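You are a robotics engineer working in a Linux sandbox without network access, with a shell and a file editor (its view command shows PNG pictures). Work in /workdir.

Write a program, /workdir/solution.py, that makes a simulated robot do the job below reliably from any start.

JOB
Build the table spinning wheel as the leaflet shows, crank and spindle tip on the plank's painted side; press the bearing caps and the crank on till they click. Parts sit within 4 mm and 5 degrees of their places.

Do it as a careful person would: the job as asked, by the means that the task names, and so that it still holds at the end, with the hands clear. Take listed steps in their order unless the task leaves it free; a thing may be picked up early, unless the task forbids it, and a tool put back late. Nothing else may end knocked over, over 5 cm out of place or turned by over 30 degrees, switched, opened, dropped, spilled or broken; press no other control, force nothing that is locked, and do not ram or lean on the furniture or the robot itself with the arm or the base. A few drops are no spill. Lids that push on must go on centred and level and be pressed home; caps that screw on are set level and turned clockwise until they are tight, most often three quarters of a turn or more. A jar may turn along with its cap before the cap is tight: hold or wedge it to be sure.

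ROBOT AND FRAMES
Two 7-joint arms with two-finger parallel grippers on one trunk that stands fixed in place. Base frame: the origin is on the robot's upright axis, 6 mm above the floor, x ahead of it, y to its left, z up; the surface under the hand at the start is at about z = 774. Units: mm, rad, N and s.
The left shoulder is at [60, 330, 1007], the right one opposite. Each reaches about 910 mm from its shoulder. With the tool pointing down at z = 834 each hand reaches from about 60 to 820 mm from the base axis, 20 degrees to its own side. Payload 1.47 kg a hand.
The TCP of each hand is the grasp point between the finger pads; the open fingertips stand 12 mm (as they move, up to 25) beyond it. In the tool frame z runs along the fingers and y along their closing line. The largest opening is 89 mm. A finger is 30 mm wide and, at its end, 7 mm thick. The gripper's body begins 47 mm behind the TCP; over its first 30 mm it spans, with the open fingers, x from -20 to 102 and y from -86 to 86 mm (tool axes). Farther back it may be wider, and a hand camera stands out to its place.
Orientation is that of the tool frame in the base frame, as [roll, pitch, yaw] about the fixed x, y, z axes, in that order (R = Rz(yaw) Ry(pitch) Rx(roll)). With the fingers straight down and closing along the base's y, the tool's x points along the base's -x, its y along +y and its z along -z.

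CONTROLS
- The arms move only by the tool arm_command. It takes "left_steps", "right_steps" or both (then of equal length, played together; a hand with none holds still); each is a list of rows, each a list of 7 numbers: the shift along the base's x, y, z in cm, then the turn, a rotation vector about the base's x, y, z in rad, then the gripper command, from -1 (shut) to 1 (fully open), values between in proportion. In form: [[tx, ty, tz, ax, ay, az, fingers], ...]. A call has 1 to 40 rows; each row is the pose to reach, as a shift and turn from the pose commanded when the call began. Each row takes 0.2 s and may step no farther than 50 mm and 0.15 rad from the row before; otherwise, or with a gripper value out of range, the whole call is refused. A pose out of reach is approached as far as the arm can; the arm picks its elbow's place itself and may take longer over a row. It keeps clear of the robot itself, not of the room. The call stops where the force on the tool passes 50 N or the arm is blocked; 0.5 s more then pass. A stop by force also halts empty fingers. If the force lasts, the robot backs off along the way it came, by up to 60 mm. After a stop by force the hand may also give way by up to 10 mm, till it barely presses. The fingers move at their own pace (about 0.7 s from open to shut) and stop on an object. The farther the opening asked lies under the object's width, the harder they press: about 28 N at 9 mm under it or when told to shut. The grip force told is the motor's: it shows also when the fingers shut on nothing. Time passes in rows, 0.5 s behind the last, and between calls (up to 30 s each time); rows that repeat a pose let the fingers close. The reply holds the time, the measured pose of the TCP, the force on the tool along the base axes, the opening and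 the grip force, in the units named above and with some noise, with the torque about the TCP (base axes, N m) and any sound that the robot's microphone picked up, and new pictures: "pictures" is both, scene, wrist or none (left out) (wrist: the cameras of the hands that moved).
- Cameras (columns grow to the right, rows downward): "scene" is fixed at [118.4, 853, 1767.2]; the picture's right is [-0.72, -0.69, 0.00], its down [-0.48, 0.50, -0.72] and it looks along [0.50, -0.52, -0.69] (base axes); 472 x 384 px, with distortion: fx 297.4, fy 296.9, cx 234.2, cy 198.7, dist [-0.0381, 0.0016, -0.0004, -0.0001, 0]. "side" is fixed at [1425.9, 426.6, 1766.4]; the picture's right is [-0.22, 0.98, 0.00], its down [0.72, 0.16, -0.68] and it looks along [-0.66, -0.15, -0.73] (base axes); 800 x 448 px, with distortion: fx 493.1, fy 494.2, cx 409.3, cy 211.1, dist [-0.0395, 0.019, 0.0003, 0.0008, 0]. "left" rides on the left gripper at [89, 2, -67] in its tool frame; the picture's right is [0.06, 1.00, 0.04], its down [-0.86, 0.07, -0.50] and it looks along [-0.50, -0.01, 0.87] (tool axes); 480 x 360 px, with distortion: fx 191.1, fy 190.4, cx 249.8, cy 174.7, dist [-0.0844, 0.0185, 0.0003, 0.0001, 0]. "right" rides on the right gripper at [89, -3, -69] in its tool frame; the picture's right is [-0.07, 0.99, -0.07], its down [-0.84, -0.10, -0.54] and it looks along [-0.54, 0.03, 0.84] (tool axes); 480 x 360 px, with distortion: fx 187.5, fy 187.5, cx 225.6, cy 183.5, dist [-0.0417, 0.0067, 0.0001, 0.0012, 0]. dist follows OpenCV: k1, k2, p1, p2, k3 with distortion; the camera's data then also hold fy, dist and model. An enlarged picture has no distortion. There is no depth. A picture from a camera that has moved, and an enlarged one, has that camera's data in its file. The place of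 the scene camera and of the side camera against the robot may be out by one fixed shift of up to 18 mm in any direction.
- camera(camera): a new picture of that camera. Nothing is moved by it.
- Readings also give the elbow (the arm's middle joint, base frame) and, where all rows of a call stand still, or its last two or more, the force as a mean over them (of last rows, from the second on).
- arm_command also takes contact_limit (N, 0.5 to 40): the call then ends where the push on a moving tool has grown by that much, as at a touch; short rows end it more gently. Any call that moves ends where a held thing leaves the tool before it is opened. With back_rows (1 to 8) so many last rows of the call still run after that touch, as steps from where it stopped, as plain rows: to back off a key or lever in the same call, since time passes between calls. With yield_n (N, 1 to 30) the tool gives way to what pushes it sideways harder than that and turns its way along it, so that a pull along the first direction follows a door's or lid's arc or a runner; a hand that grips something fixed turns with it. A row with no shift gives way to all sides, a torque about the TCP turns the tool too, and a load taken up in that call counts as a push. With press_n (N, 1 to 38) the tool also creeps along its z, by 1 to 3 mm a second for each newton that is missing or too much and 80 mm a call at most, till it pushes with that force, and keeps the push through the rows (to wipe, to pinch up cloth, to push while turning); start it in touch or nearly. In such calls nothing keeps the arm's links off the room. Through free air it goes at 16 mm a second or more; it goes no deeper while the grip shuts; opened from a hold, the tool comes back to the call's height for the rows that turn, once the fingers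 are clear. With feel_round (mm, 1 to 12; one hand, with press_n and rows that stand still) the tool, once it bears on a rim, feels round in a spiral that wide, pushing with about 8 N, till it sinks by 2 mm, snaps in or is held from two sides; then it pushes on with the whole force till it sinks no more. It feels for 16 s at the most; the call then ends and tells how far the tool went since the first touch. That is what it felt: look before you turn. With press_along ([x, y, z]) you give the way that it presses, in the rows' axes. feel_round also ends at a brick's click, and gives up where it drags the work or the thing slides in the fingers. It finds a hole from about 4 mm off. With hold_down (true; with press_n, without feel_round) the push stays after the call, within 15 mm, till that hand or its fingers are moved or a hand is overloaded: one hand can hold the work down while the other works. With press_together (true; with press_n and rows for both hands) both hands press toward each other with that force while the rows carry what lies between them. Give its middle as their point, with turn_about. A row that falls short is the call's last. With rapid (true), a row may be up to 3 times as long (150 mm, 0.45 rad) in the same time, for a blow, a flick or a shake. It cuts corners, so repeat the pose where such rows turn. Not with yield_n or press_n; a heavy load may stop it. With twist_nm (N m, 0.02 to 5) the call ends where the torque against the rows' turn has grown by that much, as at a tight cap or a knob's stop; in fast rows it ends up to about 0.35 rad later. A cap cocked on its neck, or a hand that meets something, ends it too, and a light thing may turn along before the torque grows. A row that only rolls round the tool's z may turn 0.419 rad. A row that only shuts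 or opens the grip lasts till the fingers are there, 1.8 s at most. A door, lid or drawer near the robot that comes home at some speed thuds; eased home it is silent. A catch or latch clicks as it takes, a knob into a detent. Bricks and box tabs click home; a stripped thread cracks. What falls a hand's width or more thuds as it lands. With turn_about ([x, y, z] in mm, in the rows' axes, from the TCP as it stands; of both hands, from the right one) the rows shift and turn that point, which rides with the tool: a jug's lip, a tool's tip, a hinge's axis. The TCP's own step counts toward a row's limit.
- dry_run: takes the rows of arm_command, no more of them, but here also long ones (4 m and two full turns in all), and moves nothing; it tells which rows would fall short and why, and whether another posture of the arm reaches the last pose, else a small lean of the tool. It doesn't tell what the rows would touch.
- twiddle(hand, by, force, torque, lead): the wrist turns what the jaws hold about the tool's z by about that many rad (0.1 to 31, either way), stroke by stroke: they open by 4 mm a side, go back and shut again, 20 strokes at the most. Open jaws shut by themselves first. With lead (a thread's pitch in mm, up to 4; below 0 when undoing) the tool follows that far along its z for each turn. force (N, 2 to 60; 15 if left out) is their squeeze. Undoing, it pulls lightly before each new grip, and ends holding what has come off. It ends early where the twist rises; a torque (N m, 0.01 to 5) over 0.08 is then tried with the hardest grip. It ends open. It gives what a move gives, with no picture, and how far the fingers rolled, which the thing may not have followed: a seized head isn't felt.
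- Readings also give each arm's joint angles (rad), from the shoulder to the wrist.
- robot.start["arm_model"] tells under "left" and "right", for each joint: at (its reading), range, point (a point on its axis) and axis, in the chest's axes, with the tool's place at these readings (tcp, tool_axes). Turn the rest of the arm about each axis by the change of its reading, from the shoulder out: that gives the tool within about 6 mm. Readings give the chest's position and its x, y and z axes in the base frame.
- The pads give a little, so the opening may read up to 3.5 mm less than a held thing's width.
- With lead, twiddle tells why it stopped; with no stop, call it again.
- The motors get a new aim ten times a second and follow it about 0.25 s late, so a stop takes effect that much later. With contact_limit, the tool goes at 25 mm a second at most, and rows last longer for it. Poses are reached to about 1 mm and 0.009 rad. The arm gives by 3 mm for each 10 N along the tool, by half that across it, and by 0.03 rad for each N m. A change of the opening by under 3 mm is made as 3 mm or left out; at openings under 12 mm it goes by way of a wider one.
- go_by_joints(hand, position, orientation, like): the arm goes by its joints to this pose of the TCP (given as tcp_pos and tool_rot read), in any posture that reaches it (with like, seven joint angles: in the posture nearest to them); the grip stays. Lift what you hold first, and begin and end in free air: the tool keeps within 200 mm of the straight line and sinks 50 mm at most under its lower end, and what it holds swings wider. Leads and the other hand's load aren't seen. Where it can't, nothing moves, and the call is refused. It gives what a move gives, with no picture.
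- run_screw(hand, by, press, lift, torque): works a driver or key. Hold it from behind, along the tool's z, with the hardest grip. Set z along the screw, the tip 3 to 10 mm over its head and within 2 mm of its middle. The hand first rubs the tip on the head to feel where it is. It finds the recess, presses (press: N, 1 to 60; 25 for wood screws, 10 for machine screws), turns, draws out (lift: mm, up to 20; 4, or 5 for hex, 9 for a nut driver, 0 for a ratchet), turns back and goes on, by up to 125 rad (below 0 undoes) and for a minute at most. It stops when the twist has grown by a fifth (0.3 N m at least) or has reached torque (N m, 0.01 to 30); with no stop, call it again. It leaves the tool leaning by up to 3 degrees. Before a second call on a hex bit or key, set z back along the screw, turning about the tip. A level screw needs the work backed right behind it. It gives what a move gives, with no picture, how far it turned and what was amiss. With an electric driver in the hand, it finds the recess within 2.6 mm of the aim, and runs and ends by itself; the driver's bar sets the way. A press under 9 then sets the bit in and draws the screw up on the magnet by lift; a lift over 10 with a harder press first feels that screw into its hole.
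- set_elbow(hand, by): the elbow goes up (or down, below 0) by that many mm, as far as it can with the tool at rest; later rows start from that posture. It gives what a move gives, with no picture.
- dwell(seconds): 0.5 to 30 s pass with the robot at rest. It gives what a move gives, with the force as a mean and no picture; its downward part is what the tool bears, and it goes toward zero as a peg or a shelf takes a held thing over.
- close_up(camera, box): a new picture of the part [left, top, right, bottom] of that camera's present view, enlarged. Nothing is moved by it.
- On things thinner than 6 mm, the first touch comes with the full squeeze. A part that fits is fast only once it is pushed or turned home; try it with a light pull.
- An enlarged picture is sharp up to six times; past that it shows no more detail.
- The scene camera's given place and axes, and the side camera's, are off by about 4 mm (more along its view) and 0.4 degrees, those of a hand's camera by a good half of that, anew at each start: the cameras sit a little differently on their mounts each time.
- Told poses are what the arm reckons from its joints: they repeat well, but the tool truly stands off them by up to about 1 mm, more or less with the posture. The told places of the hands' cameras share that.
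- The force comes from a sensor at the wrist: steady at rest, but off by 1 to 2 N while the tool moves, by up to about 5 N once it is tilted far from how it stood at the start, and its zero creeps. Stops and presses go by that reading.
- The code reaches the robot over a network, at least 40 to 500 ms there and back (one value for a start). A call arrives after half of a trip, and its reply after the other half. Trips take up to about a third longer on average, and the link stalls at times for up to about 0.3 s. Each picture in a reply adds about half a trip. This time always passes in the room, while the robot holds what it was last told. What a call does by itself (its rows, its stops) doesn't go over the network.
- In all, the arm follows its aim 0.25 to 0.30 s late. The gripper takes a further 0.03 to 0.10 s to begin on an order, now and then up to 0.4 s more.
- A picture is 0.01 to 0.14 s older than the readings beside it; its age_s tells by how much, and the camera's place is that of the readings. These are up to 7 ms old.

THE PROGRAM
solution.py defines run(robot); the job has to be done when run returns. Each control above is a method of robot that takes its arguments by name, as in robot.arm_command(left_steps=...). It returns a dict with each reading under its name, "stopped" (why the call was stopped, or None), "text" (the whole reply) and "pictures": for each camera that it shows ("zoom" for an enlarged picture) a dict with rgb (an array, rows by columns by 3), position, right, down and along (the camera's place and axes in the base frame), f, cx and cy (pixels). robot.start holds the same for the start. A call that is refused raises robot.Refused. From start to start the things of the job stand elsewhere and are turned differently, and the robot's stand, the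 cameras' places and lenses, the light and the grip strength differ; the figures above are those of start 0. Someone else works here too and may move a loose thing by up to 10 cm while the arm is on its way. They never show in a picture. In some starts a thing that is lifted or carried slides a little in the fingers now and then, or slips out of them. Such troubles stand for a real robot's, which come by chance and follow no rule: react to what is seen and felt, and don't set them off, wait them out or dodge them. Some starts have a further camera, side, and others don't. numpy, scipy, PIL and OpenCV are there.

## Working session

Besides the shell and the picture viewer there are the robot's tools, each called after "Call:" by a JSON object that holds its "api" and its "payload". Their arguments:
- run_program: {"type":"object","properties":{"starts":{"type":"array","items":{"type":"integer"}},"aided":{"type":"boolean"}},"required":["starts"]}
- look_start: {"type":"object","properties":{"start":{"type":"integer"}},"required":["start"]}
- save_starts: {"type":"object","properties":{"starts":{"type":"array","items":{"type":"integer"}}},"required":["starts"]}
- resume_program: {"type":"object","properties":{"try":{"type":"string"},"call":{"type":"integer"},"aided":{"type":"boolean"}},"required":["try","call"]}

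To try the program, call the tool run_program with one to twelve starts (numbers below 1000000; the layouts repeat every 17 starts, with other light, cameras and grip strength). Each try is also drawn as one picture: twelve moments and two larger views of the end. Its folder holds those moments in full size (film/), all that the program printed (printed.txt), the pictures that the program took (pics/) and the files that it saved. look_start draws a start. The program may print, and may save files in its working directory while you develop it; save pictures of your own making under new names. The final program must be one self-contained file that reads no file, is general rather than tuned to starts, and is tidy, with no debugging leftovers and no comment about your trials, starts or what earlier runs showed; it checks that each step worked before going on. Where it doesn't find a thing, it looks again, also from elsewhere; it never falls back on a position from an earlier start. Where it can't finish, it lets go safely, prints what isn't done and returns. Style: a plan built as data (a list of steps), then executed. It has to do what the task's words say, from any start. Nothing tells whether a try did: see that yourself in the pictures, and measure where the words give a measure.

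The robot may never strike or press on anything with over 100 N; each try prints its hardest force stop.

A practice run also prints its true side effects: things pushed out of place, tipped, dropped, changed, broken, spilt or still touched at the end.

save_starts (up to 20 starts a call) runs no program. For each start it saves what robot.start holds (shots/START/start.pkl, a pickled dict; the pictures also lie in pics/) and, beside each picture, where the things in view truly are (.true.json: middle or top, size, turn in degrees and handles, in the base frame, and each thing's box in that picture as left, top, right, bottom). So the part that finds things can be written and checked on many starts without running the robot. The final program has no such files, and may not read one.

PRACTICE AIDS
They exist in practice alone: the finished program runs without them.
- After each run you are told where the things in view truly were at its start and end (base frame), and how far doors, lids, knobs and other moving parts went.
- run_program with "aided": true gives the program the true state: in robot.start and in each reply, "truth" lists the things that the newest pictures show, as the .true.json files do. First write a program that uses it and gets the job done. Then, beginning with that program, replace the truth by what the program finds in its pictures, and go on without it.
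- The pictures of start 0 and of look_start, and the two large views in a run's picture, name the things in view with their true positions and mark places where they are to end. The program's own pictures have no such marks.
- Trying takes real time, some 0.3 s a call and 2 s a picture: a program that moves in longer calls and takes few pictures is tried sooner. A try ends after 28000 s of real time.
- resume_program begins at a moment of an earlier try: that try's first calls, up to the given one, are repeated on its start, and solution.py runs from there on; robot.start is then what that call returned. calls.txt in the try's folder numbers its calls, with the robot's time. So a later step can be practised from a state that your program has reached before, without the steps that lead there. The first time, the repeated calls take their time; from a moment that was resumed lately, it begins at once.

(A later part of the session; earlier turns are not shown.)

View /workdir/tmp/a.png

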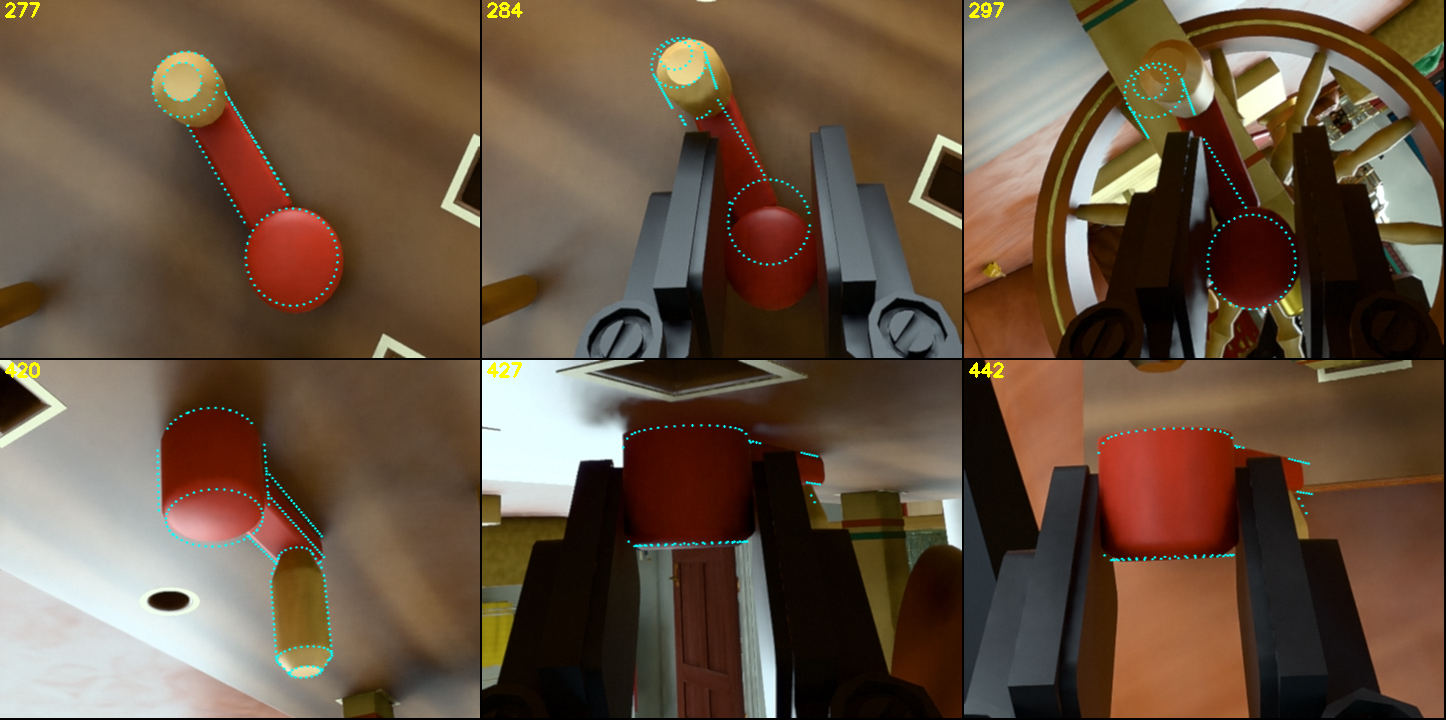

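```bash
cd /workdir && wc -l src/*.py && ls dev
```

```text
   111 src/a_geometry.py
   271 src/b_shapes.py
    73 src/c_parts.py
   195 src/d_vision.py
    72 src/e_gripper.py
   228 src/f_arm.py
   129 src/g_finding.py
   139 src/h_bench.py
   290 src/i_planner.py
    77 src/j_mover.py
   244 src/k_scout.py
   165 src/l_handler.py
   270 src/m_builder.py
  2264 total
base.py
build.sh
calls.py
chk_survey.py
ed.py
exp1.py
exp2.py
lay.py
lib.py
mont.py
p.sh
plantest.py
r.sh
rec.py
rect.py
refine.py
resume.py
see.py
sizes.py
slides.sh
t.sh
truth.py
upto.py
```

```bash
cd /workdir && cat src/a_*.py src/b_*.py src/c_*.py
```

```text
"""Builds the table spinning wheel with two arms, guided by the hand cameras.

Lengths are in mm, angles in rad, forces in N; a pose is a 4 x 4 matrix in the base frame.
"""
import heapq
import itertools
import re
from collections import Counter, namedtuple
from dataclasses import dataclass
from functools import cached_property, lru_cache

import cv2
import numpy as np
from scipy.optimize import least_squares
from scipy.spatial import ConvexHull, cKDTree
from scipy.spatial.transform import Rotation

# ---------------------------------------------------------------------------- poses

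X, Y, Z = np.eye(3)
PI = np.pi
norm = np.linalg.norm
inv = np.linalg.inv


def unit(v):
    v = np.asarray(v, float)
    return v / np.maximum(norm(v, axis=-1, keepdims=True), 1e-9)


def dot(a, b):
    return (a * b).sum(-1)


def rot(vector):
    return Rotation.from_rotvec(vector).as_matrix()


def rotvec(matrix):
    return Rotation.from_matrix(matrix[..., :3, :3]).as_rotvec()


def angle(a, b):
    return np.arccos(np.clip(dot(unit(a), unit(b)), -1, 1))


def swing(a, b):
    """The shortest rotation that takes direction a to direction b."""
    axis = np.cross(a, b)
    if norm(axis) < 1e-9:
        axis = np.cross(a, X if abs(unit(a)[0]) < 0.9 else Y)
    return rot(unit(axis) * angle(a, b))


def pose(rotation=np.eye(3), position=(0, 0, 0)):
    result = np.eye(4)
    result[:3, :3], result[:3, 3] = rotation, position
    return result


def apply(frame, points):
    return np.asarray(points, float) @ frame[:3, :3].T + frame[:3, 3]


def carried(tools, points):
    """Where points of the tool frame are, for one tool pose or many."""
    return points @ np.swapaxes(tools[..., :3, :3], -1, -2) + tools[..., None, :3, 3]


def shifted(frame, by):
    result = frame.copy()
    result[..., :3, 3] += by
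    return result


def heading(frame):
    return np.arctan2(frame[1, 0], frame[0, 0])


def scaled(frame, scale):
    return pose(frame[:3, :3], frame[:3, 3] * scale)


def turned(frame, rotation, about):
    return pose(rotation, about - rotation @ about) @ frame


def motion(start, end):
    """The shift and the turn that lead from one pose to another."""
    return np.r_[(end - start)[:3, 3], rotvec(end @ inv(start))]


def part_way(start, end, share):
    by = motion(start, end) * share
    return pose(rot(by[3:]) @ start[:3, :3], start[:3, 3] + by[:3])


def spun(frame, turns):
    """The pose, turned about its own z in so many equal steps."""
    return np.array([frame @ pose(rot(Z * 2 * PI * k / turns)) for k in range(turns)])


def circle(count):
    turn = np.arange(count) * 2 * PI / count
    return np.stack([np.cos(turn), np.sin(turn), 0 * turn], 1)


def grid(*axes):
    return np.stack(np.meshgrid(*axes, indexing="ij"), -1).reshape(-1, len(axes)).astype(float)


# ---------------------------------------------------------------------------- shapes

COLOURS = ("wood", "brown", "red", "green", "blue", "white", "brass")


class Shape:
    """A rigid thing: convex solids, with the edges and colours that a camera sees of them."""

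    def __init__(self, scale=1.0, spacing=2.0):
        self.scale, self.spacing = scale, spacing
        self.planes, self.first_plane = np.zeros((0, 4), np.float32), []
        self.corners = self.surface = np.zeros((0, 3))
        self.lines = np.zeros((0, 9))   # point, tangent, way to the brighter side if known
        self.flanks = np.zeros((0, 6))  # point on a lathe axis, radius, the profile's direction
        self.skin = np.zeros((0, 4))    # point, colour

    @cached_property
    def middle(self):
        return (self.corners.min(0) + self.corners.max(0)) / 2

    @cached_property
    def radius(self):
        return norm(self.corners - self.middle, axis=1).max()

    @cached_property
    def cloud(self):
        points = np.vstack([self.corners, self.lines[:, :3], self.surface])
        return points[np.unique(np.rint(points / 2.5), axis=0, return_index=True)[1]]

    def between(self, a, b, spacing=None):
        a, b = np.asarray(a, float), np.asarray(b, float)
        count = max(1, round(norm(b - a) / (spacing or self.spacing)))
        return a + np.multiply.outer((np.arange(count) + 0.5) / count, b - a)

    def solid(self, corners):
        corners = np.asarray(corners, float) * self.scale
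        planes = ConvexHull(corners).equations
        planes = planes[np.unique(planes.round(4), axis=0, return_index=True)[1]]
        self.first_plane.append(len(self.planes))
        self.planes = np.vstack([self.planes, planes]).astype(np.float32)
        self.corners = np.vstack([self.corners, corners])

    def paint(self, points, colour):
        self.surface = np.vstack([self.surface, points * self.scale])
        if colour:
            rows = np.column_stack([points * self.scale, np.full(len(points), COLOURS.index(colour))])
            self.skin = np.vstack([self.skin, rows])

    def mark(self, points, tangent, bright):
        rows = np.hstack(np.broadcast_arrays(points * self.scale, tangent, bright))
        self.lines = np.vstack([self.lines, rows])

    def line(self, a, b, bright=0 * Z):
        self.mark(self.between(a, b), unit(np.subtract(b, a)), bright)

    def ring(self, r, z, at=(0, 0), bright_out=0, bright_up=0):
        out = circle(max(10, round(2 * PI * r / self.spacing)))
        self.mark(out * r + [*at, z], np.cross(Z, out), out * bright_out + Z * bright_up)

    def rectangle(self, half_x, half_y, z, at=(0, 0), bright_out=0, bright_up=0):
        half = np.array([half_x, half_y, 0])
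        for out in circle(4):
            middle, along = out * half + [*at, z], np.cross(Z, out) * half
            self.line(middle - along, middle + along, out * bright_out + Z * bright_up)

    def box(self, xs, ys, zs, colour=None):
        spans = xs, ys, zs
        self.solid(grid(*spans))
        for face in range(3):
            axes = [span if k == face else self.between(*span, 2 * self.spacing) for k, span in enumerate(spans)]
            self.paint(grid(*axes), colour)

    def outline(self, half_profile, half_y):
        """The edges of a profile (x, z) that is mirrored in x and drawn out along y."""
        profile = half_profile + [(-x, z) for x, z in reversed(half_profile)]
        for (x0, z0), (x1, z1) in zip(profile, profile[1:] + profile[:1]):
            self.line((x0, -half_y, z0), (x0, half_y, z0))
            for y in (-half_y, half_y):
                self.line((x0, y, z0), (x1, y, z1))

    def lathe(self, profile, colour=None, rings=(), at=(0, 0)):
        """A body turned about z from its profile (r, z); rings are the profile's sharp corners."""
        for a, b in zip(profile, profile[1:]):
            self.solid(np.vstack([circle(12) * r + [*at, z] for r, z in (a, b)]))
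            way = unit(np.subtract(b, a))
            rows = [[*np.array([*at, z, r]) * self.scale, *way] for r, z in self.between(a, b)]
            self.flanks = np.vstack([self.flanks, rows])
            for r, z in self.between(a, b, 2 * self.spacing):
                self.paint(circle(max(6, round(PI * r / self.spacing))) * r + [*at, z], colour)
        for index in rings:
            self.ring(*profile[index], at)

    def edges(self, eye):
        """The fixed edges and the outlines of the turned bodies, as seen from eye."""
        base, (r, dr, dz) = self.flanks[:, :3], self.flanks[:, 3:].T
        to_eye = eye - base
        cosine = (r + dr / dz * to_eye[:, 2]) / np.maximum(norm(to_eye[:, :2], axis=1), 1e-6)
        rows = [self.lines]
        for side in (-1, 1):
            turn = np.arctan2(to_eye[:, 1], to_eye[:, 0]) + side * np.arccos(np.clip(cosine, -1, 1))
            out = np.stack([np.cos(turn), np.sin(turn), 0 * turn], 1)
            flank = np.hstack([base + out * r[:, None], out * dr[:, None] + np.outer(dz, Z), 0 * out])
            rows.append(flank[abs(cosine) < 0.97])
        return np.vstack(rows)

    def hides(self, points, eye, grown):
        """Which of the points have a solid between them and the eye."""
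        hidden = norm(np.cross(unit(points - eye), self.middle - eye), axis=1) < self.radius + 1
        normals, offsets = self.planes[:, :3], self.planes[:, 3] - np.float32(grown)
        start = points[hidden].astype(np.float32) @ normals.T + offsets
        change = (normals @ eye.astype(np.float32) + offsets) - start
        crossing = -start / np.where(abs(change) < 1e-6, np.float32(1e-6), change)
        enter = np.maximum.reduceat(np.where(change <= -1e-6, crossing, 0), self.first_plane, axis=1)
        leave = np.minimum.reduceat(np.where(change > -1e-6, crossing, 1), self.first_plane, axis=1)
        hidden[hidden] = (enter < leave).any(1)
        return hidden


TALL_SOCKETS = (-85, 36), (-85, -36)
SHORT_SOCKETS = (150, 26), (150, -26)
DISTAFF_HOLE = 60, 50
PEG = 60, -50
PLANK_SIZE = 380, 156, 26
BOARD_SIZE = 220, 280, 22
TENON = 16
USUAL_SCALE = 0.96


def plank_shape(scale):
    """Origin in the middle of the top face; the painted side, by the peg, is toward -y."""
    shape = Shape(scale)
    length, width, height = PLANK_SIZE
    shape.box((-length / 2, length / 2), (-width / 2, width / 2), (-height, 0))
    for sockets, half_x, half_y in ((TALL_SOCKETS, 11.5, 9.5), (SHORT_SOCKETS, 8.5, 7.5)):
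        for at in sockets:
            shape.rectangle(half_x, half_y, 0, at, bright_out=1)
            shape.rectangle(half_x + 2.5, half_y + 2.5, 0, at, bright_out=-1)
    shape.ring(7.5, 0, DISTAFF_HOLE, bright_out=1)
    shape.ring(10, 0, DISTAFF_HOLE, bright_out=-1)
    shape.lathe([(4, 0), (4, 37), (2, 40)], at=PEG)
    return shape


def slab_shape(scale, length, width, height):
    shape = Shape(scale, 6)
    shape.box((-length / 2, length / 2), (-width / 2, width / 2), (-height, 0))
    shape.outline([(length / 2, -height), (length / 2, 0)], width / 2)
    return shape


def cradle_shape(scale, half_length, inner, outer, height):
    shape = Shape(scale)
    for side in (-1, 1):
        shape.box((-half_length, half_length), (side * inner, side * outer), (0, height))
    return shape


def post_shape(scale, half_x, half_y, half_tenon, half_slot, slot, top):
    shape = Shape(scale)
    ys = -half_y, half_y
    shape.box((-half_tenon, half_tenon), ys, (0, TENON), "wood")
    shape.box((-half_x, half_x), ys, (TENON, slot), "wood")
    for side in (-1, 1):
        shape.box((side * half_slot, side * half_x), ys, (slot, top), "wood")
    shape.outline([(half_tenon, 0), (half_tenon, TENON), (half_x, TENON), (half_x, top - 0.3),
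                   (half_slot + 2, top), (half_slot, top - 3), (half_slot, slot)], half_y)
    for z, colour in ((28.2, "red"), (33.2, "green"), (slot - 15, "red")):
        shape.skin = shape.skin[abs(shape.skin[:, 2] - z * scale) > 2]
        shape.paint(grid(shape.between(-half_x, half_x), ys, [z]), colour)
        shape.paint(grid((-half_x, half_x), shape.between(*ys), [z]), colour)
        for side in (-1, 1):
            shape.rectangle(half_x + 0.2, half_y + 0.2, z + 1.5 * side, bright_up=side)
    return shape


def tall_post_shape(scale):
    return post_shape(scale, 15, 8, 10, 5.5, 122, 138)


def short_post_shape(scale):
    return post_shape(scale, 11, 6, 7, 3.5, 67, 79)


def wheel_shape(scale):
    """Origin in the hub, z toward the long end of the axle."""
    shape = Shape(scale, 4)
    out = circle(24)
    for a, b in zip(out, np.roll(out, 1, 0)):
        shape.solid([way * r + Z * z for way in (a, b) for r in (75.7, 88) for z in (-12, 12)])
    shape.paint(circle(60) * 88, "brown")
    for z in (-12, 12):
        shape.paint(circle(60) * 77 + Z * z, "brown")
        shape.ring(88, z)
        shape.ring(75, z)
        shape.ring(80.5, z, bright_out=1)
        shape.ring(82.5, z, bright_out=-1)
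    for r in range(24, 75, 8):
        shape.paint(np.vstack([circle(r) * r + Z * z for z in (-6, 6)]), None)
    shape.spacing = 2
    shape.lathe([(9, -26), (20, -10), (20, 10), (9, 26)], "brown", rings=(0, 3))
    shape.lathe([(3.5, -49), (5, -47.5), (5, -26)], rings=(0,))
    shape.lathe([(5, 26), (5, 64.5), (3.5, 66)], rings=(2,))
    return shape


def cap_shape(scale):
    shape = Shape(scale, 1.5)
    shape.box((-18.3, 18.3), (-7.9, 7.9), (7, 11), "brass")
    for side in (-1, 1):
        shape.box((side * 15.6, side * 19.1), (-7.9, 7.9), (0, 9), "brass")
    shape.outline([(15.6, 7), (15.6, 0), (19.1, 0), (19.1, 9), (18.3, 11)], 7.9)
    shape.lathe([(6.7, 11), (6.7, 23.5), (5.3, 25)], "brass", rings=(0, 2))
    return shape


def crank_shape(scale):
    """Origin in the mouth of the bore, z into the bore, x toward the handle."""
    shape = Shape(scale, 1.5)
    shape.lathe([(10.3, 0), (11.5, 1.2), (11.5, 17.5), (10.1, 19)], "red", rings=(0, 3))
    shape.box((10, 49), (-6, 6), (0, 7), "red")
    for z in (0.3, 6.7):
        shape.line((49, -5, z), (49, 5, z))
        for y in (-6, 6):
            shape.line((11, y, z), (48, y, z))
    shape.lathe([(4.5, 7), (7, 13), (7, 36), (4, 40)], "wood", rings=(0, 2, 3), at=(42, 0))
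    return shape


def spindle_shape(scale):
    """Origin in the whorl, z toward the tip."""
    shape = Shape(scale)
    shape.lathe([(2, -41), (3, -39), (3, -19)], rings=(0,))
    shape.lathe([(7, -19), (13, -12.9), (13, -4), (10, 0), (13, 4), (13, 12.9), (7, 19)], "green", rings=(0, 1, 5, 6))
    shape.lathe([(3, 19), (3, 42)])
    shape.lathe([(3.5, 42), (6.3, 46), (7.7, 54), (6.3, 63), (3.2, 72)], "white", rings=(0, 4))
    shape.lathe([(3, 72), (3, 76), (1.7, 86)], rings=(2,))
    return shape


def distaff_shape(scale):
    shape = Shape(scale)
    shape.lathe([(4, 0), (6, 3), (6, TENON)], "wood", rings=(0,))
    shape.lathe([(11, TENON), (11, 20), (7, 26), (8.6, 48), (6.9, 110), (12, 115), (12, 119)], "wood", rings=(0, 1, 5, 6))
    shape.lathe([(5, 119), (5, 161), (2, 165)], "wood", rings=(0, 2))
    for z in (45, 52):
        shape.paint(circle(24) * 8.8 + Z * z, "red")
        for side in (-1, 1):
            shape.ring(8.6, z + 0.9 * side, bright_up=side)
    return shape


def cone_shape(scale):
    shape = Shape(scale)
    shape.lathe([(15.5, 0), (21.5, 9), (23, 18), (22, 27), (19, 40), (13, 53), (9, 58)], "white", rings=(0,))
    shape.paint(circle(60) * 23.6 + Z * 27, "red")
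    shape.ring(24.4, 26.6)
    shape.ring(6.5, 0, bright_out=1)
    shape.ring(5.4, 58, bright_out=1)
    return shape


def bobbin_shape(scale):
    shape = Shape(scale)
    shape.lathe([(15.7, 4), (15.7, 42)], "blue", rings=(0, 1))
    for z, end in ((0, 0), (42, 46)):
        shape.lathe([(17, z), (17, z + 4)], "wood", rings=(0, 1))
        shape.paint(circle(24) * 11 + Z * end, "wood")
        shape.ring(6, end, bright_out=1)
    return shape


# ---------------------------------------------------------------------------- the parts and the plan

UPRIGHT, LEVEL = np.eye(3), rot(X * PI / 2)
ROUND = 24
Grip = namedtuple("Grip", "point closing width cost")


def grips_round(point, width, cost, count):
    """Grips from so many sides on something that is round about z."""
    return tuple(Grip(point, closing, width, cost) for closing in circle(2 * count)[:count])


@dataclass(frozen=True, eq=False)
class Kind:
    name: str
    shape: object
    turns: int          # in so many turns about its z it looks the same
    stored: np.ndarray  # its pose on a parts board
    downs: tuple        # what may point down when it lies loose; it is set down on the first
    grips: tuple
    cradle: tuple = ()  # half length, inner and outer half gap and height of the cheeks that it is stored in
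    tips: tuple = ()    # how far the closing fingers may tip it in its cradle
    play: float = 5     # the room between it and each open finger


TALL_POST = Kind("tall post", tall_post_shape, 2, pose(UPRIGHT, Z * -17), (Y, X, -Z),
                 (Grip(Z * 119, Y, 16, 0), Grip(Z * 119, X, 30, 0.2), Grip(Z * 78, Y, 16, 0.4), Grip(Z * 78, X, 30, 0.5)))
SHORT_POST = Kind("short post", short_post_shape, 2, pose(UPRIGHT, Z * -17), (Y, X, -Z),
                  (Grip(Z * 64, X, 22, 0), Grip(Z * 64, Y, 12, 1)))
WHEEL = Kind("wheel", wheel_shape, 1, pose(LEVEL, Z * 92), (-Y, (0, -0.41, -0.91), (0, -0.54, 0.84)),
             tuple(Grip(out * 81, Z, 24, abs(out[0])) for out in circle(16)[2:7]),
             cradle=(45, 28, 46, 98), tips=(0.05, 0.1, 0.15), play=18)
CAP = Kind("bearing cap", cap_shape, 2, pose(), (-Z, Y, X, (0.73, 0, 0.68), Z),
           (Grip(Z * 8, X, 38, 0), Grip(Z * 11, Y, 16, 0.6), *grips_round(Z * 22, 13.4, 1.2, 8)))
CRANK = Kind("crank", crank_shape, 1, pose(), (-Z, (0.11, 1, 0), (0.11, -1, 0), (-0.42, 0, 0.91)),
             (Grip(Z * 11, Y, 23, 0), *grips_round(Z * 16, 23, 0.6, 6), *grips_round(X * 42 + Z * 28, 14, 2.5, 4)))
SPINDLE = Kind("spindle", spindle_shape, ROUND, pose(LEVEL, Z * 22.8), (-Y, (0, -1, 0.15)),
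               (Grip(Z * 0, X, 26, 0), Grip(Z * 54, X, 15.4, 1.5)), cradle=(12, 22, 30, 28))
DISTAFF = Kind("distaff", distaff_shape, ROUND, pose(UPRIGHT, Z * -17), (Y,),
               (Grip(Z * 146, X, 10, 0), Grip(Z * 85, X, 16, 1)))
CONE = Kind("wool cone", cone_shape, ROUND, pose(), (-Z, (0, 1, 0.17), Z), (Grip(Z * 22, X, 46, 0),))
BOBBIN = Kind("bobbin", bobbin_shape, ROUND, pose(), (-Z, Y), (Grip(Z * 42, X, 34, 0),))


@dataclass(frozen=True, eq=False)
class Step:
    name: str
    kind: Kind
    seat: np.ndarray      # the part's place in the plank's frame
    depth: float          # how far it slides in
    on: tuple = ()        # the steps whose parts bear it, if the plank does not
    way: tuple = (0, 0, -1)
    press_at: float = 0   # where on its z the part is pressed till it clicks, if it does
    back_at: float = 0    # where on its z the bearer has to be held against that push


PLAN = [
    Step("rear tall post", TALL_POST, pose(UPRIGHT, (*TALL_SOCKETS[0], -TENON)), TENON),
    Step("front tall post", TALL_POST, pose(UPRIGHT, (*TALL_SOCKETS[1], -TENON)), TENON),
    Step("wheel", WHEEL, pose(LEVEL, (-85, 0, 111)), 16, ("rear tall post", "front tall post")),
    Step("rear cap", CAP, pose(UPRIGHT, (*TALL_SOCKETS[0], 115)), 7, ("rear tall post",), press_at=25),
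    Step("front cap", CAP, pose(UPRIGHT, (*TALL_SOCKETS[1], 115)), 7, ("front tall post",), press_at=25),
    Step("crank", CRANK, pose(LEVEL @ rot(-Z * PI / 2), (-85, -53, 111)), 13, ("wheel",),
         way=(0, 1, 0), press_at=19, back_at=-49),
    Step("rear short post", SHORT_POST, pose(UPRIGHT, (*SHORT_SOCKETS[0], -TENON)), TENON),
    Step("front short post", SHORT_POST, pose(UPRIGHT, (*SHORT_SOCKETS[1], -TENON)), TENON),
    Step("spindle", SPINDLE, pose(LEVEL, (150, 0, 54)), 12, ("rear short post", "front short post")),
    Step("distaff", DISTAFF, pose(UPRIGHT, (*DISTAFF_HOLE, -TENON)), TENON),
    Step("wool cone", CONE, pose(UPRIGHT, (*DISTAFF_HOLE, 103)), 46, ("distaff",)),
    Step("bobbin", BOBBIN, pose(UPRIGHT, (*PEG, 0)), 40),
]
```

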